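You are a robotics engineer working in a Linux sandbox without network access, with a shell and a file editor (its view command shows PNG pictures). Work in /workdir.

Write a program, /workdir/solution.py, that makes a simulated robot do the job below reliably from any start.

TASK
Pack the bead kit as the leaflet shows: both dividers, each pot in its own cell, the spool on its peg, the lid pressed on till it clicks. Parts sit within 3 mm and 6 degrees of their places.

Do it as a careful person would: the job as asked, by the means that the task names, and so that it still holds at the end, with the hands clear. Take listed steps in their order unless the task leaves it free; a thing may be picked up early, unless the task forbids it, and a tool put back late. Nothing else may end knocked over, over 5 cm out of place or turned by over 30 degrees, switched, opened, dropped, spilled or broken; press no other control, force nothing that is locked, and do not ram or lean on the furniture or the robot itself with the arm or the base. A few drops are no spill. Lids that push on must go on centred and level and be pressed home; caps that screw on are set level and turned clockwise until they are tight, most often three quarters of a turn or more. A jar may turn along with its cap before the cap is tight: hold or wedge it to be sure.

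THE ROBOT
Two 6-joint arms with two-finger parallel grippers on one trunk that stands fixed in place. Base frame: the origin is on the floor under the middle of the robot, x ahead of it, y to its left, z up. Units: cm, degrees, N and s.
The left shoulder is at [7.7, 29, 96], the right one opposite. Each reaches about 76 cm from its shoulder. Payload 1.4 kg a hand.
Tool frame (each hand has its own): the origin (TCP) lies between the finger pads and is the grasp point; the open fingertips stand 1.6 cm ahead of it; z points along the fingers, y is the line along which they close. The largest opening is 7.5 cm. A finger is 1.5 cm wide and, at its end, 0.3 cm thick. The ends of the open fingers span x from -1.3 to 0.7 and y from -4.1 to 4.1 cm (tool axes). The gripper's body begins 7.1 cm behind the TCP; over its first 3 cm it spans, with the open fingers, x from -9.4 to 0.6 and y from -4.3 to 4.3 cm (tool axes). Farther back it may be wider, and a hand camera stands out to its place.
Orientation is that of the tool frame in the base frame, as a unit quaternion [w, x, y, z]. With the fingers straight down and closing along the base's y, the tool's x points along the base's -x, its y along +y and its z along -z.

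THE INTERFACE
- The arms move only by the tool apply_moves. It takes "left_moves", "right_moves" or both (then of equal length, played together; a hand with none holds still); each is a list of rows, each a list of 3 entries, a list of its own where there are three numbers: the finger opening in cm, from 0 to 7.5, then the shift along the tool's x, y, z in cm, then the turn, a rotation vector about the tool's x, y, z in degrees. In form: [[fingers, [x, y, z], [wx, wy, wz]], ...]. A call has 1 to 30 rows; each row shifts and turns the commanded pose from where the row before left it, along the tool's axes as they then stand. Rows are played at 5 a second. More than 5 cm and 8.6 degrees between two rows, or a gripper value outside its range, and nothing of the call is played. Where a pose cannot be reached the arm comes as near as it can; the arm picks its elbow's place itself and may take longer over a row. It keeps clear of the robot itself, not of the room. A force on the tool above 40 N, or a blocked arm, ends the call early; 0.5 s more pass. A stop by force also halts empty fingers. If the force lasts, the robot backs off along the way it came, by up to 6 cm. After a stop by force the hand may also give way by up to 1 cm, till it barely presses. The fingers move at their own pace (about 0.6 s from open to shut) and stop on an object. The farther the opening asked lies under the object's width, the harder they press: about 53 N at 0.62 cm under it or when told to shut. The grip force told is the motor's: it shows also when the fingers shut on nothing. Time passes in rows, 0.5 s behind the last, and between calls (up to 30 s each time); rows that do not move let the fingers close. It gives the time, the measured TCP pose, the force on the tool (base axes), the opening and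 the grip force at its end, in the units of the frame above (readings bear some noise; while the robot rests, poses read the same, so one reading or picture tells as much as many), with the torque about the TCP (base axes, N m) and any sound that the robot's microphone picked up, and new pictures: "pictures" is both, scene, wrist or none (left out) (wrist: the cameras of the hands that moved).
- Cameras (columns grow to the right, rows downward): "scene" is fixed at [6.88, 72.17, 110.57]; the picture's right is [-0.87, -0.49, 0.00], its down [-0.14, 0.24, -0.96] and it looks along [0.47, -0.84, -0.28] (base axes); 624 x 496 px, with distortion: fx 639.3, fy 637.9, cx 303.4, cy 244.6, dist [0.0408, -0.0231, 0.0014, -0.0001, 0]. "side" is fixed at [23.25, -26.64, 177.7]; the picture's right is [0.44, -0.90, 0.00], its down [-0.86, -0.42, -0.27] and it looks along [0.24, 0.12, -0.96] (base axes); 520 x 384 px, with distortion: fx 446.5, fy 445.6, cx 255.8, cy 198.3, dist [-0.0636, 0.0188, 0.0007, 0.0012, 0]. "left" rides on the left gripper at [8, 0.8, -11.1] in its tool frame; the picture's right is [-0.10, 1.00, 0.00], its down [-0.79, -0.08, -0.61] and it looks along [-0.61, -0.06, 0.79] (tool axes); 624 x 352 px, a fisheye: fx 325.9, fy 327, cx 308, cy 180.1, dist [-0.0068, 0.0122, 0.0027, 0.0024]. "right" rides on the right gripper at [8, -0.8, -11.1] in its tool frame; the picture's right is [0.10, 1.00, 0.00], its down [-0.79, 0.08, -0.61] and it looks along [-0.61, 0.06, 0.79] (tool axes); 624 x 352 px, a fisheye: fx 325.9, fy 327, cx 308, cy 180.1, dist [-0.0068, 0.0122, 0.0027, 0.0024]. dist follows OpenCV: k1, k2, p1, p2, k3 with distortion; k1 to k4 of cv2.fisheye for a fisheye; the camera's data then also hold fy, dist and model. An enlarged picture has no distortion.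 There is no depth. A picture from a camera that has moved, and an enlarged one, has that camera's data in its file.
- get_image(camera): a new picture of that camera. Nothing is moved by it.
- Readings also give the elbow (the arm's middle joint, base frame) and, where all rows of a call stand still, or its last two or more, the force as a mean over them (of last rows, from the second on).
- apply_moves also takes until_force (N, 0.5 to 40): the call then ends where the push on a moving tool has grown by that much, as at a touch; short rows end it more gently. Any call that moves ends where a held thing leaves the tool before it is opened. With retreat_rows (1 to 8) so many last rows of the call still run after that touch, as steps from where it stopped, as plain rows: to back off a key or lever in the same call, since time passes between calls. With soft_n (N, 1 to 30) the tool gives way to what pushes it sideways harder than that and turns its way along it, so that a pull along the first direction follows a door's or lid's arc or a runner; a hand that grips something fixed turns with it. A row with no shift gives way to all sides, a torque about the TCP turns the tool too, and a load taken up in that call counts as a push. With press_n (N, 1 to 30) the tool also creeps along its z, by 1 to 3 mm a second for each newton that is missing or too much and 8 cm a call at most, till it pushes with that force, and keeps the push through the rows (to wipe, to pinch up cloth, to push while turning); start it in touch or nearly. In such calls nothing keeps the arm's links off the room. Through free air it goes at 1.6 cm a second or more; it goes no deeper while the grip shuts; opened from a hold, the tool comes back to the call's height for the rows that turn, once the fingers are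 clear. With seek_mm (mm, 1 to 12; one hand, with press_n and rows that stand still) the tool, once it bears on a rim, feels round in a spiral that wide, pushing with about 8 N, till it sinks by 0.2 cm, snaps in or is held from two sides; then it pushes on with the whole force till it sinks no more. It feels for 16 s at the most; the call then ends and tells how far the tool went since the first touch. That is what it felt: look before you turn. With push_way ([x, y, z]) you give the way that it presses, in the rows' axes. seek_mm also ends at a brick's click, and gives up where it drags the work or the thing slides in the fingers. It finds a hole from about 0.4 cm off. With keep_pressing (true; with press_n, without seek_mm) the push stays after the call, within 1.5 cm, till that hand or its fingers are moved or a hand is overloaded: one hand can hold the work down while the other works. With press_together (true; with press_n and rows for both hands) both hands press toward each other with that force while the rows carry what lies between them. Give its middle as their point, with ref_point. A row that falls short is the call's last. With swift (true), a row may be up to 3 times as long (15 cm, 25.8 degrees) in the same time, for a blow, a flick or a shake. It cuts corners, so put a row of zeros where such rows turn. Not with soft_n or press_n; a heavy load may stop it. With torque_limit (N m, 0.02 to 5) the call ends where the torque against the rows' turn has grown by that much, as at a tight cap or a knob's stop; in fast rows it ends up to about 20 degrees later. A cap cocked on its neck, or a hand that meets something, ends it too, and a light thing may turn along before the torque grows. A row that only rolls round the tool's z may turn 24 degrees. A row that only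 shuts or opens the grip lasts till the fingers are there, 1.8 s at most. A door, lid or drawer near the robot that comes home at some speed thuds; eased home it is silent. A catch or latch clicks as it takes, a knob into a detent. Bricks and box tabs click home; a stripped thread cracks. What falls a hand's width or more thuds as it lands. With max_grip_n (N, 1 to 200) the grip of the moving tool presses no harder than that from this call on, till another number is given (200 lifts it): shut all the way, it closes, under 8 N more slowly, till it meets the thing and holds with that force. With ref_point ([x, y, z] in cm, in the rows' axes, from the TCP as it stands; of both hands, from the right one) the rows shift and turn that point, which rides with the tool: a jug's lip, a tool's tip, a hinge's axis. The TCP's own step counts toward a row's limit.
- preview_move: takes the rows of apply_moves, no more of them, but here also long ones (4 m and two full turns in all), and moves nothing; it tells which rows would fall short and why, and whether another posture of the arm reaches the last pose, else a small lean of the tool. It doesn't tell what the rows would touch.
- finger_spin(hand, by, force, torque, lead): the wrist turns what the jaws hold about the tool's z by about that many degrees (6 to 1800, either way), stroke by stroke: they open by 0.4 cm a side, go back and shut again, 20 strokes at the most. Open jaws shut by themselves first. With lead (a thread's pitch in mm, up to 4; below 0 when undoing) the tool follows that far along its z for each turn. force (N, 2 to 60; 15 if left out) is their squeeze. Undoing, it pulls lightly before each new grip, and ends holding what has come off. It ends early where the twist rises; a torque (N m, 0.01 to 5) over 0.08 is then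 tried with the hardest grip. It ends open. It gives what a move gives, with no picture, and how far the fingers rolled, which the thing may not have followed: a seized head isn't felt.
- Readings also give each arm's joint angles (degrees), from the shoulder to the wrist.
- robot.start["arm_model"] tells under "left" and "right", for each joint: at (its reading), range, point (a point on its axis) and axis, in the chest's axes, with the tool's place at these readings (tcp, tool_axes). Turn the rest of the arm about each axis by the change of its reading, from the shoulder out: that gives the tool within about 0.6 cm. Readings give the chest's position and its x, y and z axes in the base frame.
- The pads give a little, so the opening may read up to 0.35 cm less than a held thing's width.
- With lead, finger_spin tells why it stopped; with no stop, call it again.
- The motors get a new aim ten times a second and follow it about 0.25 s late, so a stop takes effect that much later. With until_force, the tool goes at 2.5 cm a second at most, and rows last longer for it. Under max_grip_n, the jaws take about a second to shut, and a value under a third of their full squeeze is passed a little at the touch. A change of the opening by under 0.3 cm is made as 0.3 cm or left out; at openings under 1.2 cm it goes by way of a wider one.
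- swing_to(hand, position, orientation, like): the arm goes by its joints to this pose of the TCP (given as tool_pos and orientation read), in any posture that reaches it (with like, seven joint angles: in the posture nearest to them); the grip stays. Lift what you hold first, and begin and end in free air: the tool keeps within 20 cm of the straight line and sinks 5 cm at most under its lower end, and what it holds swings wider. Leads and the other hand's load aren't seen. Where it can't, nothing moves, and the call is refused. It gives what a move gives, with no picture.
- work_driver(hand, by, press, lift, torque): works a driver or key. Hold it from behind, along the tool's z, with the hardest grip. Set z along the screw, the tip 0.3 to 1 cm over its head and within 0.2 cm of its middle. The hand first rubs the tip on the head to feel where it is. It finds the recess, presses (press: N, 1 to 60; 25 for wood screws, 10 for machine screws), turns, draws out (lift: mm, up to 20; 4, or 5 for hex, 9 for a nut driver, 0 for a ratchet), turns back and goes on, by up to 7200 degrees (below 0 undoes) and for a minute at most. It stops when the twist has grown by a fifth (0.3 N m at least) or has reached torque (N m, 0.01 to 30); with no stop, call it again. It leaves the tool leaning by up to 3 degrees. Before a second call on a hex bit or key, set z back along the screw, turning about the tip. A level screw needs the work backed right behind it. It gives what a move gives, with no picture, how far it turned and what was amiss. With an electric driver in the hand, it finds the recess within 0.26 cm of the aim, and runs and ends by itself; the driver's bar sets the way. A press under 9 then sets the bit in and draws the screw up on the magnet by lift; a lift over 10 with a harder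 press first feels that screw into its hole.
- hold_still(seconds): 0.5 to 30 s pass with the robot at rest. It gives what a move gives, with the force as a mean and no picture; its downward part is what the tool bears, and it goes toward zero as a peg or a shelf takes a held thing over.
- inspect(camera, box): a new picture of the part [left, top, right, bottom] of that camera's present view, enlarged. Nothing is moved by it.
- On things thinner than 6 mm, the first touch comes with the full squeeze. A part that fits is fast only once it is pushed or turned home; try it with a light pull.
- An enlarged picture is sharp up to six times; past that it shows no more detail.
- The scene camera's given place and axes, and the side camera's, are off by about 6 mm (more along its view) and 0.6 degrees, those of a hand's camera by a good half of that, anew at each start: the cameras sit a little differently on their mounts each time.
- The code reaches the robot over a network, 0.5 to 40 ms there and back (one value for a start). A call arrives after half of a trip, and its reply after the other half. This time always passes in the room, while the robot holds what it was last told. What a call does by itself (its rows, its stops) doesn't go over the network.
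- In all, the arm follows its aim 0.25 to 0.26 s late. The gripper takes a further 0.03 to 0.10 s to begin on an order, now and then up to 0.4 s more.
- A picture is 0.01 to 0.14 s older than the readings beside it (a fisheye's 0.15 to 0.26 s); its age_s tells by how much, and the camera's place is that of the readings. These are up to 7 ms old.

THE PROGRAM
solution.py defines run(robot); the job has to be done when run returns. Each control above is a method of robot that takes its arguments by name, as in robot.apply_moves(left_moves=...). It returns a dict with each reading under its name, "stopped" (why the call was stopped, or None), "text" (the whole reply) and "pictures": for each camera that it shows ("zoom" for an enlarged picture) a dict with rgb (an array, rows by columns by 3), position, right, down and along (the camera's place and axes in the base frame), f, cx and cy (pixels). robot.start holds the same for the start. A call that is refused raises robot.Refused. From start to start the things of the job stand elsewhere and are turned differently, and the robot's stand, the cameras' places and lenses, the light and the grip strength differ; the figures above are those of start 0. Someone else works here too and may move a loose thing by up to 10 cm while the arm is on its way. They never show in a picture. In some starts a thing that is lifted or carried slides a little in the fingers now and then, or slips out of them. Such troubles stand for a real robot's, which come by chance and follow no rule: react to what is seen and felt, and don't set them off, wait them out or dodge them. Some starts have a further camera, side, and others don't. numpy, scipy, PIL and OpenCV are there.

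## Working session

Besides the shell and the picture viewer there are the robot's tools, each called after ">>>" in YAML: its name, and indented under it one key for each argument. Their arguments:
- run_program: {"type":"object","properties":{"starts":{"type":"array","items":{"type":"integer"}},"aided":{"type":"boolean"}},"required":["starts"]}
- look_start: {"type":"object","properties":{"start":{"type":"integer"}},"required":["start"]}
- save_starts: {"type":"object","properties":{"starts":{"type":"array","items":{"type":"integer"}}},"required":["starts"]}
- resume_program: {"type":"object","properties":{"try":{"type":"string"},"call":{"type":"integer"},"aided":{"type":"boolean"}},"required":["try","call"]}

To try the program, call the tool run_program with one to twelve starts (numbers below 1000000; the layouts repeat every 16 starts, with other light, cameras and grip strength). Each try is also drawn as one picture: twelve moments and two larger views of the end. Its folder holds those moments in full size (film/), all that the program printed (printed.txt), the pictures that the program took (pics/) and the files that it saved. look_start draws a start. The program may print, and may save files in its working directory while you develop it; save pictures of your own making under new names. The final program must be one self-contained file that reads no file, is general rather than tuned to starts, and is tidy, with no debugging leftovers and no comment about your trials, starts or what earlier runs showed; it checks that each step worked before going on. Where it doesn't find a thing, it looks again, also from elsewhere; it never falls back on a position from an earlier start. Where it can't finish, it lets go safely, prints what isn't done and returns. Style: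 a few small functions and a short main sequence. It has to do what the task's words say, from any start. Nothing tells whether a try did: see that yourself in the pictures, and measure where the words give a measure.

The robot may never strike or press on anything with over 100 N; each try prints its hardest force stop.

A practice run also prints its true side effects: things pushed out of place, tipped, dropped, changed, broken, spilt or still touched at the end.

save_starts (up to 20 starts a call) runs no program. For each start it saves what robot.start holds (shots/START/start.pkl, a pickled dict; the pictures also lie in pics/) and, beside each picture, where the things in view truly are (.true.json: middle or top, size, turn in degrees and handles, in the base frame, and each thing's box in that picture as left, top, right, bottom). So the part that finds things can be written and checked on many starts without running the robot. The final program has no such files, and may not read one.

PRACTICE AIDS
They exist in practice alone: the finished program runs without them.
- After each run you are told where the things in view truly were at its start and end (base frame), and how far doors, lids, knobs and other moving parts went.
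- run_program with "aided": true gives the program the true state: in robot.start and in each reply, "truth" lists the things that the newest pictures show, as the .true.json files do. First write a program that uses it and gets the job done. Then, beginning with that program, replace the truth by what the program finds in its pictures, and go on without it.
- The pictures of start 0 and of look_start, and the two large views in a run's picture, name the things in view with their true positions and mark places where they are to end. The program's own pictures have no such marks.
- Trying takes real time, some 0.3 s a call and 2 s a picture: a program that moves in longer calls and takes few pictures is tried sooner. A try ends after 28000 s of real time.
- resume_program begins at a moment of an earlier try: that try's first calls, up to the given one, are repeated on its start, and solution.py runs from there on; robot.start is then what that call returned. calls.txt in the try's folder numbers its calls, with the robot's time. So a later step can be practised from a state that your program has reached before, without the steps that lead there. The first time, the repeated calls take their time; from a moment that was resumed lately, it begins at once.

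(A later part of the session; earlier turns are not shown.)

```bash
cd /workdir && cat src/c_arm.py src/d_hand.py
```

```text
# ---------------------------------------------------------------- the arms

JOINTS = [0, 1, 3, 4, 5, 6]
SHOULDER, ELBOW, WRIST = 1, 2, slice(3, 6)
BREAKAWAY = np.array([0.6, 1.1, 1.0, 0.8, 0.7, 0.7])
DRAG = np.array([0.3, 0.95, 0.5, 0.55, 0.6, 0.45])
STIFFNESS = np.array([140, 140, 140, 35, 17.5, 17.5])  # N cm for a degree
SHAKE = [2, -1.7, 1.4, -1.2, 1, -0.85, 0.7, -0.55, 0.4, -0.25, 0]


class Arm:
    """Moves one arm by its joints. Poses are true poses: the joint readings plus their offsets."""

    def __init__(self, robot, side):
        model, chest = robot.start['arm_model'][side], robot.start['chest position']
        self.robot, self.side = robot, side
        self.at, self.axes = np.array(model['at'])[JOINTS], np.array(model['axis'])[JOINTS]
        self.axes /= norm(self.axes, axis=1, keepdims=True)
        self.pivots = np.array(model['point'])[JOINTS] + chest
        self.low, self.high = (np.array(model['range'])[JOINTS] + [3, -3]).T
        self.low[ELBOW] = 24
        self.rest = pose(*np.add(model['tcp'], chest))
        self.rest[:3, :3] = cv2.Rodrigues(cv2.Rodrigues(np.array(model['tool_axes']).T)[0])[0]
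        self.base = self.pivots[0, :2]
        self.offset, self.sag, self.opening, self.heard = np.zeros(6), np.zeros(6), 7.5, ''
        self.read(robot.start)
        self.aim = self.q.copy()

    def chain(self, q, tip=np.eye(4)):
        """The pose of the tool, or of a tip on it, at these joint angles, and its shift and turn for a degree of each."""
        T, axes, pivots = np.eye(4), [], []
        for axis, pivot, angle in zip(self.axes, self.pivots, q - self.at):
            axes.append(T[:3, :3] @ axis)
            pivots.append(place(T, pivot))
            turn = pose(0, 0, 0, *axis * angle)
            turn[:3, 3] = pivot - turn[:3, :3] @ pivot
            T = T @ turn
        T = T @ self.rest @ tip
        return T, np.vstack([np.radians(np.cross(axes, T[:3, 3] - pivots)).T, np.transpose(axes)])

    def pose_at(self, q):
        return self.chain(q + self.offset)[0]

    @property
    def pose(self):
        return self.pose_at(self.q)

    def bearing(self, point):
        return np.degrees(np.arctan2(point[1] - self.base[1], point[0] - self.base[0]))

    def solve(self, goal, q=None):
        """The joint readings that come nearest to a pose, and how far they stay from it."""
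        if q is None:
            q = np.array([self.axes[0, 2] * self.bearing(goal[:3, 3]), 40, 80, 50, 90, 0])
        weight = np.array([1, 1, 1, 0.35, 0.35, 0.35])
        for _ in range(14):
            T, slope = self.chain(q + self.offset)
            miss, slope = weight * gap(T, goal), weight[:, None] * slope
            if norm(miss) < 0.005:
                break
            step = np.linalg.solve(slope.T @ slope + 1e-4 * np.eye(6), slope.T @ miss)
            q = np.clip(q + step * min(1, 30 / abs(step).max()), self.low, self.high)
        return q, norm(miss)

    def reaches(self, *goals):
        return all(self.solve(goal)[1] < 0.05 for goal in goals)

    def read(self, reply):
        """Takes in a reply; the tool's pose sharpens the rounded joint readings."""
        q = np.array(reply[self.side + '_joint angles'])[JOINTS]
        w, *v = reply[self.side + '_orientation']
        read = pose(*reply[self.side + '_tool_pos'], *np.multiply(v, 2 * np.degrees(np.arctan2(norm(v), w)) / norm(v)))
        T, slope = self.chain(q)
        sure = np.array([100, 100, 100, 25, 25, 25])
        self.q = q + np.linalg.lstsq(np.vstack([slope * sure[:, None], 30 * np.eye(6)]),
                                     np.r_[gap(T, read) * sure, np.zeros(6)], rcond=None)[0]
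        self.width = reply[self.side + '_gripper_width']
        self.heard += str(reply.get('heard') or '')

    def step(self, q):
        return six(inv(self.chain(self.aim)[0]) @ self.chain(q)[0]).reshape(2, 3)

    def play(self, aims):
        """Sends the motors through these joint angles, a row for each. Readings of idle joints are averaged."""
        old, rows = self.q, []
        alone = np.all(np.equal(aims, self.aim) | np.isclose(aims, self.q + self.sag), axis=0)
        for aim in aims:
            for q in np.linspace(self.aim, aim, int(max(norm(self.step(aim), axis=1) / [4.5, 8])) + 2)[1:]:
                rows.append([self.opening, *self.step(q).tolist()])
                self.aim = q
        for first in range(0, len(rows), 30):
            reply = self.robot.apply_moves(**{self.side + '_moves': rows[first:first + 30]}, pictures='none')
            self.read(reply)
            if reply['stopped']:
                self.aim = self.q.copy()
                raise Trouble(reply['stopped'])
        self.q = np.where(alone & (abs(self.q - old) < 0.4), (2 * old + self.q) / 3, self.q)

    def line(self, goal, pace=2.5):
        """The aims that take the tool straight to a pose, starting and ending gently."""
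        start, end = self.aim - self.sag, self.solve(goal)[0]
        a, b = self.pose_at(start)[:3, 3], self.pose_at(end)[:3, 3]
        count = int(max(norm(b - a) / pace, abs(end - start).sum() / 9, abs(end - start).max() / 4.5)) + 2
        aims = []
        for share in np.cumsum(np.r_[0.5, np.ones(count - 2), 0.5]) / (count - 1):
            q = start + share * (end - start)
            T = self.pose_at(q)
            T[:3, 3] = a + share * (b - a)
            straight, miss = self.solve(T, q)
            aims.append((straight if miss < 0.05 else q) + self.sag)
        return aims

    def move(self, goal, pace=2.5):
        aims = self.line(goal, pace)
        self.play(aims + aims[-1:])

    def glide(self, goal, pace=0.6):
        """A short straight move in which each joint is led by as much as its friction holds it back."""
        self.aim, sent = self.q + self.sag, self.aim
        aims = self.line(goal, pace)
        lead, self.aim = DRAG * np.clip((aims[-1] - self.aim) / 0.4, -1, 1), sent
        self.play([aim + lead for aim in aims + aims[-1:]])

    def settle(self, goal, pace=1.5):
        """Goes to a pose and ends with a dying shake, which frees the joints from their friction."""
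        aims = self.line(goal, pace)
        self.play(aims + [aims[-1] + size * BREAKAWAY * [1, 1, -1, 1, 1, 1] for size in SHAKE])
        self.sag += 0.6 * (self.aim - self.q - self.sag)

    def raised(self, goal, height):
        """The pose from which the shoulder alone lowers the tool by height to a pose."""
        q = self.solve(goal)[0]
        q[SHOULDER] += height / self.chain(q + self.offset)[1][2, SHOULDER]
        return self.pose_at(q)

    def sink(self, depth):
        """Lowers the tool by the shoulder alone, while friction locks the other joints. Gives how far it sank."""
        before, slope = self.chain(self.q + self.offset)
        turn, aims = max(0.55, abs(depth / slope[2, SHOULDER])), np.tile(self.aim, (6, 1))
        leads = DRAG[SHOULDER] + turn * np.array([0.25, 0.5, 0.75, 1, 1, 1])
        aims[:, SHOULDER] = (self.q + self.sag)[SHOULDER] + np.sign(depth) * leads
        self.play(list(aims))
        return before[2, 3] - self.pose[2, 3]

    def push(self, force):
        """Bears straight down with this force, by leading each joint as far as it gives under the load."""
        lead = -force * np.degrees(self.chain(self.q + self.offset)[1][2]) / STIFFNESS
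        goal = self.q + self.sag + lead
        self.play([*np.linspace(self.aim, goal, 6)[1:], goal, goal])

    def relax(self):
        self.play([self.q + self.sag])

    def grip(self, opening):
        self.opening = opening
        self.play([self.aim] * 2)

    def wrist_miss(self, goal, tip):
        """The turns of the wrist joints after which the shoulder alone would take the tip to a place and heading."""
        q, joints, parts = self.q.copy(), [1, 3, 4, 5], [0, 1, 2, 5]
        for _ in range(3):
            T, slope = self.chain(q + self.offset, tip)
            q[joints] += np.linalg.solve(slope[parts][:, joints], gap(T, goal)[parts])
        return (q - self.q)[WRIST]

    def tap_wrist(self, turns, within):
        """Turns the wrist joints by small angles, in taps that just overcome their friction."""
        goal, strength, rest = self.q[WRIST] + turns, np.full(3, 0.75), self.q + self.sag
        for _ in range(12):
            before, rest, tap = self.q[WRIST], rest.copy(), np.zeros(6)
            need = (goal - before) * (abs(goal - before) > within)
            if not need.any():
                return
            rest[WRIST] = np.where(need, goal + self.sag[WRIST], rest[WRIST])
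            tap[WRIST] = np.sign(need) * strength + 0.8 * need
            self.play([rest + tap, rest, rest])
            share = (self.q[WRIST] - before) / np.where(need, need, np.inf)
            strength += (need != 0) * (0.2 * (share < 0.3) - 0.15 * (share > 1.5))


def gap(T, goal):
    """Shift and turn, in base axes, from one pose to another."""
    return np.r_[goal[:3, 3] - T[:3, 3], six(goal @ inv(T))[3:]]


# ---------------------------------------------------------------- the hands

FINGERTIP = np.array([0.62, 0.17, 1.6])
PAD = pose(z=-1.05)
CARRY = TABLE + 13


class Hand(Arm):
    """An arm with its camera and what it holds."""

    def __init__(self, robot, side):
        super().__init__(robot, side)
        self.lens = robot.start['pictures'][side]
        camera = pose(*self.lens['position'])
        camera[:3, :3] = np.transpose([self.lens[axis] for axis in ('right', 'down', 'along')])
        self.mount = inv(self.pose) @ camera
        self.gains = white_balance(self.lens['rgb'])
        self.inward = -np.sign(self.base[1])
        self.held = self.hold = None  # the thing in the fingers and its pose in the tool frame

    @property
    def load(self):
        """The pose of the thing in the fingers."""
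        return self.pose @ self.hold

    def look(self, points=None):
        """The camera's whole view, or an enlarged one of these points."""
        camera = self.pose @ self.mount
        if points is None:
            return View(self.robot.get_image(camera=self.side)['pictures'][self.side], camera, self.gains)
        pixels, size = project(self.lens, place(inv(camera), points)), np.array(self.lens['rgb'].shape[1::-1])
        box = np.r_[np.clip(pixels.min(axis=0) - 6, 0, size - 40), np.clip(pixels.max(axis=0) + 6, 40, size)]
        reply = self.robot.inspect(camera=self.side, box=box.astype(int).tolist())
        return View(reply['pictures']['zoom'], camera, self.gains)

    def perch(self, radius, inward, height, pitch=0):
        """A pose in polar terms about the arm's own base."""
        angle = inward * self.inward
        return pose(*self.base, rz=angle) @ tool(radius, 0, TABLE + height, 0, pitch)

    def park(self):
        """Goes out of the other hand's way to where the camera watches the middle of the table; opens if empty."""
        x, y, z = self.perch(24, 0, 28)[:3, 3]
        goal, self.opening = tool(x, y, z, np.degrees(np.arctan2(-y, 42 - x)), 35), 0 if self.held else 7.5
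        if norm(gap(self.pose, goal) / [3, 3, 3, 15, 15, 15]) > 1 or self.width < self.opening - 0.5:
            self.travel(goal)

    def above(self, goal):
        """A pose at carrying height over a goal, nearer to the base if need be; None if there is none."""
        for back in (0, 2, 4):
            T = goal.copy()
            T[:3, 3] += place(pose(rz=self.bearing(T[:3, 3])), [-back, 0, max(0, CARRY - T[2, 3])])
            if self.reaches(T):
                return T

    def travel(self, goal):
        """Goes up, across and down to a pose."""
        away = gap(self.pose, goal)
        if norm(away[:2]) > 3 or norm(away[3:]) > 12:
            for T in (self.pose, goal):
                over = self.above(T)
                if T[2, 3] < CARRY - 1.5 and over is not None:
                    self.move(over)
        self.move(goal)

    def touch_down(self):
        """Sinks until something stops the hand."""
        for _ in range(5):
            if self.sink(0.8) < 0.3:
                return

    def let_go(self):
        """Opens the fingers a little and lifts them clear."""
        self.relax()
        self.held = None
        self.grip(min(7.5, self.width + 1))
        self.glide(lifted(self.pose, 2))
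        self.move(lifted(self.pose, 3.5))

    def withdraw(self):
        """Rises from wherever it was stopped, with its load if it still has one."""
        self.grip(self.opening)
        if self.held and self.width < 0.1:
            self.held.pose, self.held = flat(self.load, TABLE), None
        if self.pose[2, 3] < CARRY - 3:
            if not self.held:
                self.let_go()
            self.move(lifted(self.pose, max(1, CARRY - self.pose[2, 3])))

    def effort(self, T, opening, obstacles):
        """How awkward a pose is with the fingers this far apart; inf if the hand can't take it."""
        if abs(wrap(yaw_of(T) + 180 - self.bearing(T[:3, 3]))) > 112:
            return np.inf
        q, miss = self.solve(T)
        fingers = place(T, [[x, side * (opening / 2 + 0.35), z] for side in (-1, 1)
                            for x, z in ((-0.7, 1.6), (0, 1.6), (0.7, 1.6), (-1.3, 0.5), (0, 0.5), (0.7, 0.5))])
        camera = (T @ self.mount)[None, :3, 3]
        room = min([min(distance(fingers, other).min(), distance(camera, other)[0] - 2.5) for other in obstacles] + [2])
        if miss > 0.05 or room < 0.15 or camera[0, 2] < TABLE + 3.6:
            return np.inf
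        return (max(0, 70 - q[ELBOW]) / 10) ** 2 + max(0, q[3] - 74) / 4 + (q[5] / 75) ** 2 + 1.5 / room - 0.75

    def find_fingertips(self):
        """Corrects the camera's place on the hand by where it sees the two open fingertips."""
        self.grip(7.5)
        tips = (FINGERTIP + [0, self.width / 2, 0]) * [[1, -1, 1], [1, 1, 1]]
        view = self.look(place(self.pose, tips * [1, 1.3, 1]))
        dark, seen = np.uint8(view.colours == 0), []
        scale = view.lens['f'] / 14.5
        for pixel in view.pixels(place(self.pose, tips)):
            left, top = np.maximum(pixel - 1.4 * scale, 0).astype(int)
            window = dark[top:int(pixel[1] + 1.4 * scale), left:int(pixel[0] + 1.4 * scale)]
            parts = cv2.connectedComponents(cv2.morphologyEx(window, cv2.MORPH_OPEN, np.ones((3, 3))))[1]
            rows, columns = np.nonzero(parts == np.bincount(parts[-1], minlength=2)[1:].argmax() + 1)
            if len(rows) == 0 or rows.min() == 0:
                return False
            seen.append([left + columns[rows < rows.min() + 0.15 * scale].mean(), top + rows.min()])
        fit = least_squares(lambda shift: (project(view.lens, place(inv(pose(*shift) @ self.mount), tips)) - seen).ravel(),
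                            np.zeros(3))
        if norm(fit.x) > 1.5 or norm(fit.fun) > 0.15 * scale:
            return False
        self.mount = pose(*fit.x) @ self.mount
        return True


def flat(T, height):
    """The pose set upright at this height."""
    return pose(T[0, 3], T[1, 3], height, rz=yaw_of(T))


def lifted(T, height):
    return pose(z=height) @ T


def around(thing, T, margin):
    length, width, height = thing.size
    return place(T, prism(length + 2 * margin, width + 2 * margin, 0, height, width / 2 + margin if thing.round else 0.01))


def distance(points, thing):
    """How far points are from the thing's box."""
    x, y, z = abs(place(inv(thing.pose), points) - [0, 0, thing.size[2] / 2]).T
    length, width, height = np.divide(thing.size, 2)
    beyond = [np.hypot(x, y) - length, z - height] if thing.round else [x - length, y - width, z - height]
    return norm(np.maximum(beyond, 0), axis=0)
```

```bash
cd /workdir && cat src/e_bench.py src/f_move.py
```

```text
# ---------------------------------------------------------------- knowing where things are

class Bench:
    """The two hands and what is known of the things on the table."""

    def __init__(self, robot):
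        self.hands = [Hand(robot, 'left'), Hand(robot, 'right')]
        self.case, self.dividers, self.pots, self.spool, self.lid = make_kit()
        self.rack = Thing('rack', (16, 10, 1.2), [], [], [])
        self.packed = []
        self.table, self.front, self.surveys = TABLE, None, 0
        self.sightings = []  # for each place of the case: (hand, joint readings, its pose seen from the tool)

    @property
    def loose(self):
        """The things that are still to be packed, in the leaflet's order."""
        return [thing for thing in (*self.dividers, *self.pots, self.spool, self.lid) if thing not in self.packed]

    def holder(self, thing):
        return next((hand for hand in self.hands if hand.held is thing), None)

    def other(self, hand):
        return self.hands[hand is self.hands[0]]

    def use(self, hand):
        self.other(hand).park()
        return hand

    def obstacles(self, thing):
        for other in self.packed:
            other.pose = self.case.pose @ other.seat
        return [other for other in (*self.loose, *self.packed, self.case, self.rack) if other is not thing]

    def overview(self, hand):
        """Views of the table from above, from other places each time."""
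        self.use(hand).opening, views, vary = 0, [], (self.surveys + 1) % 3 - 1
        for radius, inward, height, pitch in ((34, 40, 30, 5), (36, 5, 32, 25), (24, -10, 28, 0)):
            hand.travel(hand.perch(radius + 2 * vary, inward - 8 * vary, height, pitch))
            views.append(hand.look())
        return views

    def find(self, views, thing, *where, **options):
        T, score = search(views, thing, *where, **options)
        note('find', thing.name, six(T), score)
        if score < 0.2:
            raise Trouble(f'the {thing.name} is not to be seen')
        thing.pose = T

    def survey(self):
        """Finds the case, the loose things and the table's front edge."""
        views = [view for hand in self.hands for view in self.overview(hand)]
        self.surveys += 1
        case, (long, short) = self.case, self.dividers
        self.find(views, case, case.pose[:3, 3], 20, yaw_of(case.pose) + np.arange(-87, 90, 3))
        for thing in [thing for thing in self.loose[::-1] if not self.holder(thing)]:
            if thing is long:
                self.find(views, long, short.pose[:3, 3], (7, 1.5), yaw_of(short.pose) + np.arange(-6, 7, 3))
            elif thing.round:
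                self.find(views, thing, (50, -4, self.table), (28, 44))
                thing.foot = FLOOR * (distance(place(thing.pose, [[0, 0, 1]]), case)[0] == 0)
            else:
                self.find(views, thing, (50, 8, self.table + thing.foot), (28, 42), taken=case.pose[:2, 3])
        if self.rack.pose is None:
            xs = np.arange(15, 50, 0.5)
            self.front = xs[np.argmax(np.median(evidence(views, WOOD, xs, np.arange(-25, 25), self.table), axis=0) > 0)]
            self.rack.pose = pose(*(long.pose + short.pose)[:2, 3] / 2, self.table, rz=yaw_of(short.pose))
            note('front', self.front)

    def calibrate(self):
        """Works out each arm's joint offsets from how its camera sees the case in several postures."""
        case, sightings = self.case, []
        for hand in self.hands:
            self.use(hand).opening = 0
            for turn, height, pitch in ((0, 28, 5), (55, 22, -5), (-55, 21, 20)):
                hand.travel(viewpoint(hand, case.pose[:3, 3], turn, height, pitch))
                guess = search([hand.look()], case, case.pose[:3, 3], 12, yaw_of(case.pose) + np.arange(-15, 16, 3))[0]
                view = hand.look(around(case, guess, 2))
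                seen, support = max((refine([view], case, guess @ pose(rz=half), (2, 2, 3, 6, 6, 8), 2) for half in (0, 180)),
                                    key=lambda fit: fit[1])
                note('calibrate', hand.side, six(seen), support)
                if support > 0.7:
                    sightings.append((hand, hand.q, inv(hand.pose) @ seen))
                    worst = self.solve_offsets([*self.sightings, sightings])
        if len(sightings) < 5 or worst > 8:
            raise Trouble('the views of the case disagree')
        self.sightings.append(sightings)

    def solve_offsets(self, places):
        """Fits the joint offsets, the table's height and the case's places to the sightings. Gives the worst miss."""
        def misses(x):
            for k, hand in enumerate(self.hands):
                hand.offset = x[6 * k:6 * k + 6]
            found = [x[:12] / 2.5, x[12:13] / 0.7]
            for sightings, (dx, dy, turn) in zip(places, x[13:].reshape(-1, 3)):
                seen = [hand.pose_at(q) @ T for hand, q, T in sightings]
                self.case.pose = flat(seen[0], TABLE + x[12]) @ pose(dx, dy, rz=turn)
                found += [gap(T, self.case.pose) / [0.12, 0.12, 0.12, 0.3, 0.3, 0.2] for T in seen]
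            return np.concatenate(found)

        start = np.r_[self.hands[0].offset, self.hands[1].offset, self.table - TABLE, np.zeros(3 * len(places))]
        x = least_squares(misses, start, loss='soft_l1', f_scale=2, max_nfev=15).x
        self.table = TABLE + x[12]
        if len(places[-1]) >= 5: note('offsets', x[:13], 'rms', np.sqrt(np.mean(misses(x)[13:] ** 2)), 'max', abs(misses(x)).max())
        return abs(misses(x)).max()

    def sight(self, hand, thing, span):
        """Measures a thing within span of its last place; True if it is there."""
        view = hand.look(around(thing, thing.pose, span) if span < 5 else None)
        yaws = yaw_of(thing.pose) + np.arange(-3 * span, 3 * span + 1, 1.5)
        guess, score = search([view], thing, (*thing.pose[:2, 3], self.table + thing.foot), span, yaws)
        if thing.round:
            guess = guess @ pose(rz=yaw_of(thing.pose))
        if thing in self.dividers:
            seen, support = refine([view], thing, guess, (2, 2, 0.05, 0.1, 0.1, 8), 0.5, (guess[2, 3] + 2.2, np.inf))
        else:
            seen, support = refine([view], thing, guess, (2, 2, 0.2, 0.3, 0.3, 8))
        note('sight', thing.name, six(seen), 'moved', gap(thing.pose, seen)[:3], 'score', score, 'support', support)
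        if score + support > 0.85:
            thing.pose = seen
        return score + support > 0.85

    def watch(self, eye, points):
        """An enlarged view of the case and these points. A hand with a load says where the case is; an idle one
        has its camera placed to agree."""
        case, guess = self.case, flat(self.case.pose, self.table)
        view = eye.look(np.vstack([around(case, guess, 0.8 if eye.held else 1.5), points]))
        slack = (1, 1, 0.15, 0.3, 0.3, 4) if eye.held else (1.5, 1.5, 1, 0.5, 0.5, 1)
        heights = (0, self.table + (2 if self.holder(self.lid) else 9))
        seen, support = refine([view], case, guess, slack, 1.2, heights)
        if support < 0.55:
            guess = search([view], case, guess[:3, 3], 3, yaw_of(guess) + np.arange(-9, 10, 3))[0]
            seen, support = max((seen, support), refine([view], case, guess, slack, 1.2, heights), key=lambda fit: fit[1])
        note('  case', eye.side, gap(case.pose, seen), 'support', support)
        if support < 0.4:
            raise Trouble('the case is not where it was')
        if eye.held:
            case.pose = seen
        view.camera = case.pose @ inv(seen) @ view.camera
        return view

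    def observe(self, hand):
        """Measures the case, and the thing that is held over it, from two sides. Gives the thing's pose in the case."""
        thing, other = hand.held, self.other(hand)
        points = around(thing, hand.load, 0.8)
        views = [self.watch(eye, points) for eye in ([other] if thing is self.lid else [hand, other])]
        slack = (0.5, 0.5, 0.3, 0.3, 0.3, 0.01) if thing.round else (0.5, 0.05, 0.3, 0.03, 4, 0.15)
        if thing is self.lid:
            slack = (0.5, 0.3, 0.2, 0.3, 0.7, 0.4)
        seen, support = refine(views, thing, hand.load, slack, 0.7, (self.case.pose[2, 3] + 2.5, np.inf))
        note('SEEN', thing.name, offness(inv(self.case.pose) @ seen, thing), 'change', six(inv(hand.load) @ seen), 'support', support)
        if support < 0.3:
            raise Trouble(f'the {thing.name} is not where it was held')
        hand.hold = inv(hand.pose) @ seen
        return inv(self.case.pose) @ seen

    def check(self):
        """Looks at the pots and the spool in the case; one that is off its place counts as loose again."""
        for hand in self.hands:
            hand.park()
        views = [self.watch(eye, around(self.case, lifted(self.case.pose, 2), 0)) for eye in self.hands]
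        for thing in [thing for thing in self.packed if thing.round]:
            seat = self.case.pose @ thing.seat
            thing.pose, support = refine(views, thing, seat, (0.5, 0.5, 0.05, 0.1, 0.1, 0.01), 0.7, (seat[2, 3] + 2.1, np.inf))
            note('CHECK', thing.name, six(inv(seat) @ thing.pose), support)
            if norm(gap(seat, thing.pose)[:3]) > 0.24 or support < 0.35:
                self.packed.remove(thing)
                thing.foot = FLOOR


def viewpoint(hand, target, turn, height, pitch):
    """A pose from which the hand's camera sees a point from about this side, height and slant."""
    for share in (1, 0.6, 0.3, 0):
        for slant in range(pitch, 45, 5):
            away = height / np.cos(np.radians(25 + slant))
            T = (pose(*target) @ tool(0, 0, 0, hand.bearing(target) + share * turn, slant)
                 @ pose(0.42 * away - 8, 0, 11.1 - 0.91 * away))
            if hand.effort(T, 0, []) < 4:
                return T
    raise Trouble('the case is out of reach')


# ---------------------------------------------------------------- moving things

def stretch(bench, point):
    """How far the two arms have to stretch to work at a point."""
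    left, right = (norm(hand.base - point) for hand in bench.hands)
    return (max(0, left - 43) / 3) ** 2 + (max(0, right - 45) / 5) ** 2


def in_the_way(bench, thing, T):
    """What keeps a thing from standing at a pose; the rack stands for the table's edge too."""
    length, width, _ = thing.size
    covered = place(T, [[x, y, 1] for x in np.linspace(-length, length, 9) / 2 for y in np.linspace(-width, width, 5) / 2])
    if covered[:, 0].min() < bench.front + 2:
        return [bench.rack]
    return [other for other in bench.obstacles(thing) if other not in bench.packed and distance(covered, other).min() < 2.5]


def table_points(bench):
    return [np.array([x, y]) for x in np.arange(bench.front + 4, 56) for y in np.arange(-36, 30)]


def free_spots(bench, thing, cost=None):
    """Free places on the table for a thing, the cheapest for each of its headings, as (cost, pose) pairs."""
    cost = cost or (lambda point: norm(point - bench.case.pose[:2, 3]) / 10 + stretch(bench, point))
    points, spots = sorted(table_points(bench), key=cost), []
    for yaw in [0] if thing.round else range(0, 180, 30):
        for point in points:
            T = pose(*point, bench.table, rz=yaw)
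            if not in_the_way(bench, thing, T):
                spots += [(cost(point), turned) for turned in thing.turned(T)]
                break
    return spots


def aside(hand, T, clearance):
    """A cost for places that favours those within easy reach of a hand, but clear of a pose."""
    return lambda point: max(0, clearance - norm(point - T[:2, 3])) + norm(point - hand.base - [34, 0]) / 20


def spread(thing, width):
    """How far the fingers open to take a thing; in the case there is little room."""
    return min(7.5, width + (1.2 if thing.foot == FLOOR else 3))


def plan(bench, hands, thing, targets, pitches, least=np.inf):
    """The easiest way to take a thing to one of the targets, which are (cost, pose) pairs.

    Gives the hand, the thing's pose now, the target, its pose in the hand and the width held; or None.
    """
    obstacles = [other for other in bench.obstacles(thing) if other in bench.loose or thing.size[2] > RIM]
    best = None
    for pitch in pitches:
        for hand in [hand for hand in hands if not hand.held]:
            for x, y, z, yaw, width in thing.grips:
                grasp, cost, ends = tool(x, y, z, yaw, pitch) @ PAD, pitch / 20 + (width > 6), []
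                for options, opening in (([(0, T) for T in thing.turned(thing.pose)], spread(thing, width)), (targets, width + 0.8)):
                    if cost < least:
                        effort, T = min(((extra + hand.effort(T @ grasp, opening, obstacles), T) for extra, T in options),
                                        key=lambda option: option[0])
                        cost, ends = cost + effort, ends + [T]
                if cost < least:
                    best, least = (hand, *ends, inv(grasp), width), cost
    note('plan', thing.name, least, best and (best[0].side, six(best[2])[[0, 1, 5]], 'pitch', round(np.degrees(np.arccos(min(1, -best[3][2, 2]))))))
    return best


def pick_up(bench, thing, way):
    """Takes a thing in the planned way; False if it was not there."""
    hand, thing.pose, _, hold, width = way
    bench.use(hand).opening = spread(thing, width)
    expected = thing.pose
    hand.travel(expected @ inv(hold) @ pose(z=-5))
    if not bench.sight(hand, thing, 2.5):
        bench.sight(hand, thing, 12) or bench.survey()
        return False
    if norm(gap(expected, thing.pose)[:2]) > 2:
        return False
    grasp = thing.pose @ inv(hold)
    hand.settle(grasp @ pose(z=-2.7))
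    for _ in range(3):
        hand.glide(grasp)
        if norm(gap(hand.pose, grasp)[:3]) < 0.35:
            break
    along, _, depth = (inv(hand.pose) @ grasp)[:3, 3]
    hand.grip(0)
    note('gripped', hand.width, six(inv(hand.pose) @ grasp), 'q', hand.q)
    if not max(0.1, width - 0.6) < hand.width < width + 0.6:
        hand.grip(spread(thing, width))
        hand.move(grasp @ pose(z=-5))
        return False
    hand.held, hand.hold = thing, pose(along, 0, depth) @ hold
    hand.glide(lifted(hand.pose, 1.5))
    hand.move(lifted(hand.pose, 2.5))
    return True


def set_down(bench, hand, target):
    thing, goal = hand.held, target @ inv(hand.hold)
    hand.travel(lifted(goal, 2.5))
    hand.glide(hand.raised(goal, 1))
    hand.touch_down()
    note('set down', gap(hand.pose, goal))
    thing.pose, thing.foot = flat(hand.load, bench.table), 0
    hand.let_go()


def shift(bench, thing, targets):
    """Takes a thing to one of the targets on the table."""
    for _ in range(5):
        way = plan(bench, bench.hands, thing, targets, range(0, 61, 10))
        if way is None:
            break
        if pick_up(bench, thing, way):
            return set_down(bench, way[0], way[2])
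    raise Trouble(f'the {thing.name} could not be picked up')


def put_away(bench, hand):
    """Stands the held thing on the table, well clear of the case."""
    thing, obstacles = hand.held, bench.obstacles(hand.held)
    spots = free_spots(bench, thing, aside(hand, bench.case.pose, 0 if thing is bench.case else 28))
    set_down(bench, hand, min(spots, key=lambda spot: spot[0] + hand.effort(spot[1] @ inv(hand.hold), hand.width + 1, obstacles))[1])


def fetch(bench, thing, hands):
    """Picks a thing up for packing, by way of the table if it stands far off. Gives the hand."""
    least = np.inf if thing in bench.dividers else 10
    for _ in range(6):
        way = plan(bench, hands, thing, [(0, T) for T in thing.turned(bench.case.pose @ thing.seat)], (0, 10, 20), least)
        if way is None and least == np.inf:
            break
        if way is None:
            shift(bench, thing, free_spots(bench, thing))
            least = np.inf
        elif pick_up(bench, thing, way):
            return way[0]
    raise Trouble(f'the {thing.name} could not be picked up')


def turn_case(bench, divider):
    """Stands the case within easy reach, with this divider's slots in line with the left arm."""
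    case, hand, spots = bench.case, bench.hands[0], []
    slots = case.pose @ divider.seat
    if abs(wrap(yaw_of(slots) - hand.bearing(slots[:2, 3]), 180)) < 4 and stretch(bench, slots[:2, 3]) < 6:
        return
    for point in table_points(bench):
        if stretch(bench, point) < 12:
            for half in (0, 180):
                T = flat(pose(*point, rz=hand.bearing(point) + half) @ inv(divider.seat), bench.table)
                things = in_the_way(bench, case, T)
                if all(thing.round for thing in things):
                    spots.append((stretch(bench, point) + 2 * len(things), T, things))
    if not spots:
        raise Trouble('there is no room for the case')
    _, T, things = min(spots, key=lambda spot: spot[0])
    note('case to', six(T), 'cost', _, [thing.name for thing in things])
    for thing in things:
        shift(bench, thing, free_spots(bench, thing, aside(bench.hands[1], T, 17)))
    shift(bench, case, [(0, T)])
```

```bash
cd /workdir && cat src/g_job.py; cat dev/debug.py; cat dev/u6.py; cat build.sh
```

```text
# ---------------------------------------------------------------- the steps

def hover(bench, hand, target):
    """Holds the load at a pose in the case, and corrects that by what the cameras see."""
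    hand.travel(lifted(bench.case.pose @ target @ inv(hand.hold), 1.5))
    hand.settle(bench.case.pose @ target @ inv(hand.hold))
    bench.observe(hand)
    hand.settle(bench.case.pose @ target @ inv(hand.hold))


def lower(bench, hand, target, lead, height, within, beyond):
    """Aims a leading point of the load at a pose in the case from about this height, and sinks it there and beyond.

    Gives the load's pose in the case.
    """
    for round_ in range(8):
        goal, tip = bench.case.pose @ target @ lead, hand.hold @ lead
        miss, away = abs(hand.wrist_miss(goal, tip)), gap(hand.pose @ tip, goal)
        note('AIM', hand.wrist_miss(goal, tip), 'away', away, 'q', hand.q)
        if miss.max() > 1.3 or norm(away[3:5]) > 1.5 + 1.4 * max(height, -away[2]):
            hand.glide(hand.raised(goal @ inv(tip), height))
        elif not 0.15 < -away[2] < height + 0.4:
            hand.sink(-away[2] - height)
        elif round_ and (miss < within).all():
            break
        hand.tap_wrist(np.clip(hand.wrist_miss(goal, tip), -1.5, 1.5), 0.7 * np.array(within))
        bench.observe(hand)
    hand.sink(beyond - away[2])
    return bench.observe(hand)


def ends(thing, seat, T):
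    """How far the two ends of a thing at a pose are from their places."""
    points = np.multiply([[-0.5, 0, 0], [0.5, 0, 0]], thing.size)
    return place(inv(seat) @ T, points) - points


def slot_in(bench, hand, seat):
    """Leads the held divider into its slots, near corner first, and pushes it home; True if it went in."""
    thing = hand.held
    lead = pose(-thing.size[0] / 2)
    gate = seat @ lead @ pose(0.2, 0, RIM - FLOOR + 0.1, ry=-2.5) @ inv(lead)
    hover(bench, hand, lifted(gate, 1.2))
    off = ends(thing, seat, lower(bench, hand, gate, lead, 0.7, (0.25, 0.16, 0.3), 1.2))
    for _ in range(3):
        note('ENDS', off.ravel())
        if off[:, 2].max() > 1.95 and abs(off[:, 1]).max() < 0.25:
            hand.sink(0.7)
            off = ends(thing, seat, bench.observe(hand))
    if off[:, 2].max() > 1.95 or abs(off[:, 1]).max() > 0.2:
        return False
    for height in (1.2, -0.3, -0.6):
        hand.glide(lifted(bench.case.pose @ seat @ inv(hand.hold), height))
        off = ends(thing, seat, bench.observe(hand))
        note('DOWN', off.ravel())
        if abs(off).max() < 0.17:
            return True
    return False


def set_in(bench, hand, seat):
    """Stands the held pot or spool on its place; True if it is there."""
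    thing, lead = hand.held, np.eye(4)
    hover(bench, hand, lifted(seat, 5))
    seen = lower(bench, hand, lifted(seat, RIM - FLOOR - 0.1), lead, 0.8, (0.2, 0.2, 3) if thing is bench.spool else (0.3, 0.4, 3), 0.8)
    if seen[2, 3] > 2.55:
        hand.sink(0.7)
        if bench.observe(hand)[2, 3] > 2.55:
            return False
    for _ in range(4):
        if thing is bench.spool:
            hand.glide(lifted(bench.case.pose @ seat @ inv(hand.hold), -0.3))
            seen = bench.observe(hand)
        else:
            seen = lower(bench, hand, seat, lead, 0.65, (0.2, 0.25, 3), 0.1)
        if norm(gap(seen, seat)[:2]) < (0.25 if thing is bench.spool else 0.14) and seen[2, 3] < FLOOR + 0.2:
            return True
    return False


def put_on(bench, hand, seat):
    """Hooks the held lid over the far end of the case, draws it level and presses it; True if it clicked."""
    lead, hand.heard = pose(8.4), ''
    gate = seat @ lead @ pose(0.1, 0, RIM - seat[2, 3], ry=1.5) @ inv(lead)
    hover(bench, hand, inv(bench.case.pose) @ hand.raised(bench.case.pose @ gate @ inv(hand.hold), 2.4) @ hand.hold)
    height = lower(bench, hand, gate, lead, 2.4, (0.35, 0.2, 0.45), 0.8)[2, 3]
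    if height > RIM + 0.5:
        raise Trouble('the lid stands on the pots')
    if height < RIM - 0.17:
        hand.glide(bench.case.pose @ seat @ pose(-0.4) @ inv(hand.hold))
        for force in (8, 14, 20, 25, 30, 35):
            hand.push(force)
            note('PUSH', force, hand.heard, offness(inv(bench.case.pose) @ hand.load, hand.held))
            if 'snap' in hand.heard:
                return True
    hand.relax()
    hand.sink(-2)
    return False


def pack(bench, thing):
    """Takes a thing to its place in the case, and lets go only once it sits there."""
    case, hands = bench.case, bench.hands
    if thing in bench.dividers:
        turn_case(bench, thing)
        if len(bench.sightings) < 2:
            bench.calibrate()
    if thing is bench.lid:
        hands = [min(hands, key=lambda hand: abs(wrap(yaw_of(case.pose) - hand.bearing(case.pose[:2, 3]), 180)))]
    hand = bench.use(bench.holder(thing) or fetch(bench, thing, hands))
    seat = min(thing.turned(thing.seat), key=lambda T: hand.effort(case.pose @ T @ inv(hand.hold), hand.width + 0.8, bench.obstacles(thing, True)))
    step = put_on if thing is bench.lid else set_in if thing.round else slot_in
    if not any(step(bench, hand, seat) for _ in range(5)):
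        raise Trouble(f'the {thing.name} does not go in')
    bench.packed.append(thing)
    hand.let_go()
    if thing.round:
        bench.check()


def get_ready(bench):
    """Finds the case, and learns the cameras' places and the arms' errors."""
    found = [search(bench.overview(hand), bench.case, (50, 0, TABLE), (28, 40)) for hand in bench.hands]
    bench.case.pose, score = max(found, key=lambda pair: pair[1])
    note('case', six(bench.case.pose), score)
    for hand in bench.hands:
        for inward in (20, 35, 5):
            bench.use(hand).travel(hand.perch(42, inward, 18))
            hand.gains = white_balance(hand.look().lens['rgb'])
            if hand.find_fingertips():
                break
        note('tips', inward, six(hand.mount))
    bench.calibrate()


def take_stock(bench):
    """Frees the hands and finds everything. A divider stays in the hand, as it can't stand on the table."""
    for hand in bench.hands:
        hand.withdraw()
        if hand.held and hand.held not in bench.dividers:
            put_away(bench, hand)
        hand.park()
    if not bench.sightings:
        get_ready(bench)
    bench.survey()
    bench.check()


def leave(bench, hand):
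    hand.withdraw()
    if hand.held:
        put_away(bench, hand)
    hand.park()


def attempt(bench, step, *arguments):
    """Runs a step; True if it worked."""
    try:
        step(bench, *arguments)
    except (Trouble, bench.hands[0].robot.Refused) as trouble:
        print(f'{step.__name__}: {trouble}')
        note('TROUBLE', trouble)
        return False
    return True


def work(bench, well=True):
    for _ in range(20):
        if bench.loose:
            well = (well or attempt(bench, take_stock)) and attempt(bench, pack, bench.loose[0])
    for hand in bench.hands:
        attempt(bench, leave, hand)
    print('Not packed: ' + ', '.join(thing.name for thing in bench.loose) if bench.loose else 'The kit is packed and closed.')


def run(robot):
    work(Bench(robot), False)


# ================================================================ DEBUG
import pickle, os, traceback
np.set_printoptions(precision=2, suppress=True, linewidth=220, floatmode='fixed', sign=' ')
_D = dict(plays=[], fits=[], views=[], calls=[], t=0, truth={}, out=None, snaps={})
_NAMES = {'purple bead case': 'case', 'pink bead pot': 'pink pot', 'yellow bead pot': 'yellow pot', 'blue bead pot': 'blue pot', 'orange bead pot': 'orange pot', 'elastic cord spool': 'spool', 'clear case lid': 'lid', 'long divider': 'long divider', 'short divider': 'short divider'}


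def note(*a):
    if _D['out']:
        print('%4.0f c%d v%d' % (_D['t'], len(_D['calls']), len(_D['views']) - 1), *['%.2f' % x if isinstance(x, (float, np.floating)) else x for x in a], file=_D['out'], flush=True)


class _Spy:
    def __init__(s, robot):
        s.r = robot; s.start = robot.start; s.Refused = robot.Refused

    def __getattr__(s, name):
        def call(**k):
            r = getattr(s.r, name)(**k)
            _D['t'] = r.get('time', _D['t'])
            for t in r.get('truth') or []:
                if t['name'] in _NAMES: _D['truth'][_NAMES[t['name']]] = t
            _D['calls'].append((name, k, {a: b for a, b in r.items() if a != 'pictures'}))
            if name == 'apply_moves':
                extra = [l for l in r['text'].split('\n') if not l.startswith(('time', 'left_', 'right_', 'chest', 'truth', 'stops so far')) and 'joints allow' not in l]
                if r['stopped'] or extra: note('!!', str(r['stopped'])[:110], str(extra)[:200])
            return r
        return call


_View_init, _refine, _run = View.__init__, refine, run


def _view(self, picture, camera, gains):
    _View_init(self, picture, camera, gains)
    self.number = len(_D['views'])
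    p = dict(picture); p['rgb'] = cv2.imencode('.png', picture['rgb'])[1]
    _D['views'].append(dict(pic=p, camera=camera, gains=gains, truth=dict(_D['truth']), t=_D['t'], call=len(_D['calls'])))


def refine(views, thing, guess, *a, **k):
    r = _refine(views, thing, guess, *a, **k)
    for view in views:
        _D['fits'].append(dict(view=view.number, views=[v.number for v in views], camera=view.camera, name=thing.name, guess=guess, args=a, kw=k, T=r[0], support=r[1]))
    return r


_play = Arm.play


def _played(self, aims, **k):
    q, aim = self.q, self.aim
    try:
        _play(self, aims, **k)
    finally:
        _D['plays'].append(dict(side=self.side, q0=q, aim0=aim, aims=np.array(aims), q=self.q, sag=self.sag.copy(), offset=self.offset.copy(), call=len(_D['calls']), by=traceback.extract_stack()[-2].name))


def offness(T, thing):
    return min((six(inv(S) @ T) for S in ([thing.seat] if thing.round else thing.turned(thing.seat))), key=lambda v: abs(v[5]))


def _things(bench):
    return {t.name: t for t in (bench.case, *bench.dividers, *bench.pots, bench.spool, bench.lid, bench.rack)}


def _snap(bench, label, *args):
    hands = [{k: v.name if isinstance(v, Thing) else v for k, v in h.__dict__.items() if k not in ('robot', 'lens', 'reply')} for h in bench.hands]
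    for h, d in zip(bench.hands, hands):
        d['lens'] = {k: v for k, v in h.lens.items() if k != 'rgb'}; d['shape'] = h.lens['rgb'].shape
    state = dict(hands=hands, things={n: (t.pose, t.foot) for n, t in _things(bench).items()}, packed=[t.name for t in bench.packed],
                 rest={k: v for k, v in bench.__dict__.items() if k in ('table', 'front', 'surveys')},
                 sightings=[[(h.side, q, T) for h, q, T in s] for s in bench.sightings], args=[a.side if isinstance(a, Hand) else a.name if isinstance(a, Thing) else a for a in args])
    _D['snaps'][len(_D['calls'])] = (label, pickle.dumps(state))
    note('SNAP', label)


def _restore(robot, blob):
    state, bench = pickle.loads(blob), Bench.__new__(Bench)
    bench.case, bench.dividers, bench.pots, bench.spool, bench.lid = make_kit()
    bench.rack = Thing('rack', (16, 10, 1.2), [], [], [])
    things, bench.hands = _things(bench), []
    for d in state['hands']:
        h = Hand.__new__(Hand); h.__dict__.update(d); h.robot = robot; h.lens['rgb'] = np.zeros(d['shape'], np.uint8); h.held = things.get(h.held); h.reply = robot.start
        bench.hands.append(h)
    sides = {h.side: h for h in bench.hands}
    for n, (T, foot) in state['things'].items(): things[n].pose, things[n].foot = T, foot
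    bench.packed = [things[n] for n in state['packed']]; bench.__dict__.update(state['rest'])
    bench.sightings = [[(sides[s], q, T) for s, q, T in l] for l in state['sightings']]
    return bench, [{**sides, **things}.get(a, a) if isinstance(a, str) else a for a in state['args']]


def _snapped(name):
    f = globals().get(name)
    def g(bench, *args):
        _snap(bench, name + ' ' + ' '.join(a.name for a in args if isinstance(a, Thing)), *args)
        return f(bench, *args)
    if f: globals()[name] = g


for _n in ('pack', 'set_in', 'slot_in', 'put_on'): _snapped(_n)


def run(robot):
    View.__init__, Arm.play = _view, _played
    _D['out'] = open('out.txt', 'w')
    try:
        _run(_Spy(robot))
    except SystemExit:
        pass
    except Exception:
        note(traceback.format_exc()); print(traceback.format_exc()[-300:])
    finally:
        note('end'); _D['out'] = None
        pickle.dump(_D, open('log.pkl', 'wb'))
import lib
from lib import *
class R: pass
lib.note=lambda *a:0
def desc(w):
    if w is None: return 'NONE'
    h,a,b,hold,wd=w;qa=h.solve(a@inv(hold))[0];qb=h.solve(b@inv(hold))[0]
    return '%s p%d e%d/%d r%d/%d'%(h.side[0],round(np.degrees(np.arccos(-hold[2,2]))),qa[2],qb[2],qa[5],qb[5])
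def fshift(B,t,targets):
    w=plan(B,t,targets,range(0,61,10));o.append('[%s %s ->%s]'%(t.name[:3],desc(w),six(w[2])[[0,1,5]].round().astype(int).tolist() if w else ''));t.pose=w[2]
lib.shift=fshift
lib.pick_up=lambda B,t,w:(o.append(t.name[:3]+' '+desc(w)),True)[1]
for s in map(int,sys.argv[1:]):
    r=R();r.start=pickle.load(open('/workdir/shots/%d/start.pkl'%s,'rb'));B=Bench(r);L=layout(s);t0=time.time()
    for t in (B.case,*B.loose): t.pose=L[t.name]
    B.rack.pose=pose(*np.mean([d.pose[:2,3] for d in B.dividers],0),74,rz=90);B.front=B.dividers[0].pose[0,3]-12;o=[]
    for h in B.hands:
        for v in ((0, 28, 5), (55, 22, -5), (-55, 21, 20)): viewpoint(h,B.case.pose[:3,3],*v)
    try:
      for t in (*B.dividers,*B.pots,B.spool,B.lid):
        if t in B.dividers: turn_case(B,t)
        fetch(B,t);B.packed.append(t)
    except Exception as e: o.append('ERR '+repr(e))
    print(s,'%.0fs'%(time.time()-t0),' | '.join(o),flush=True)
#!/bin/sh
cd /workdir; cat src/*.py $1 dev/debug.py > solution.py; python3 -m py_compile solution.py
```

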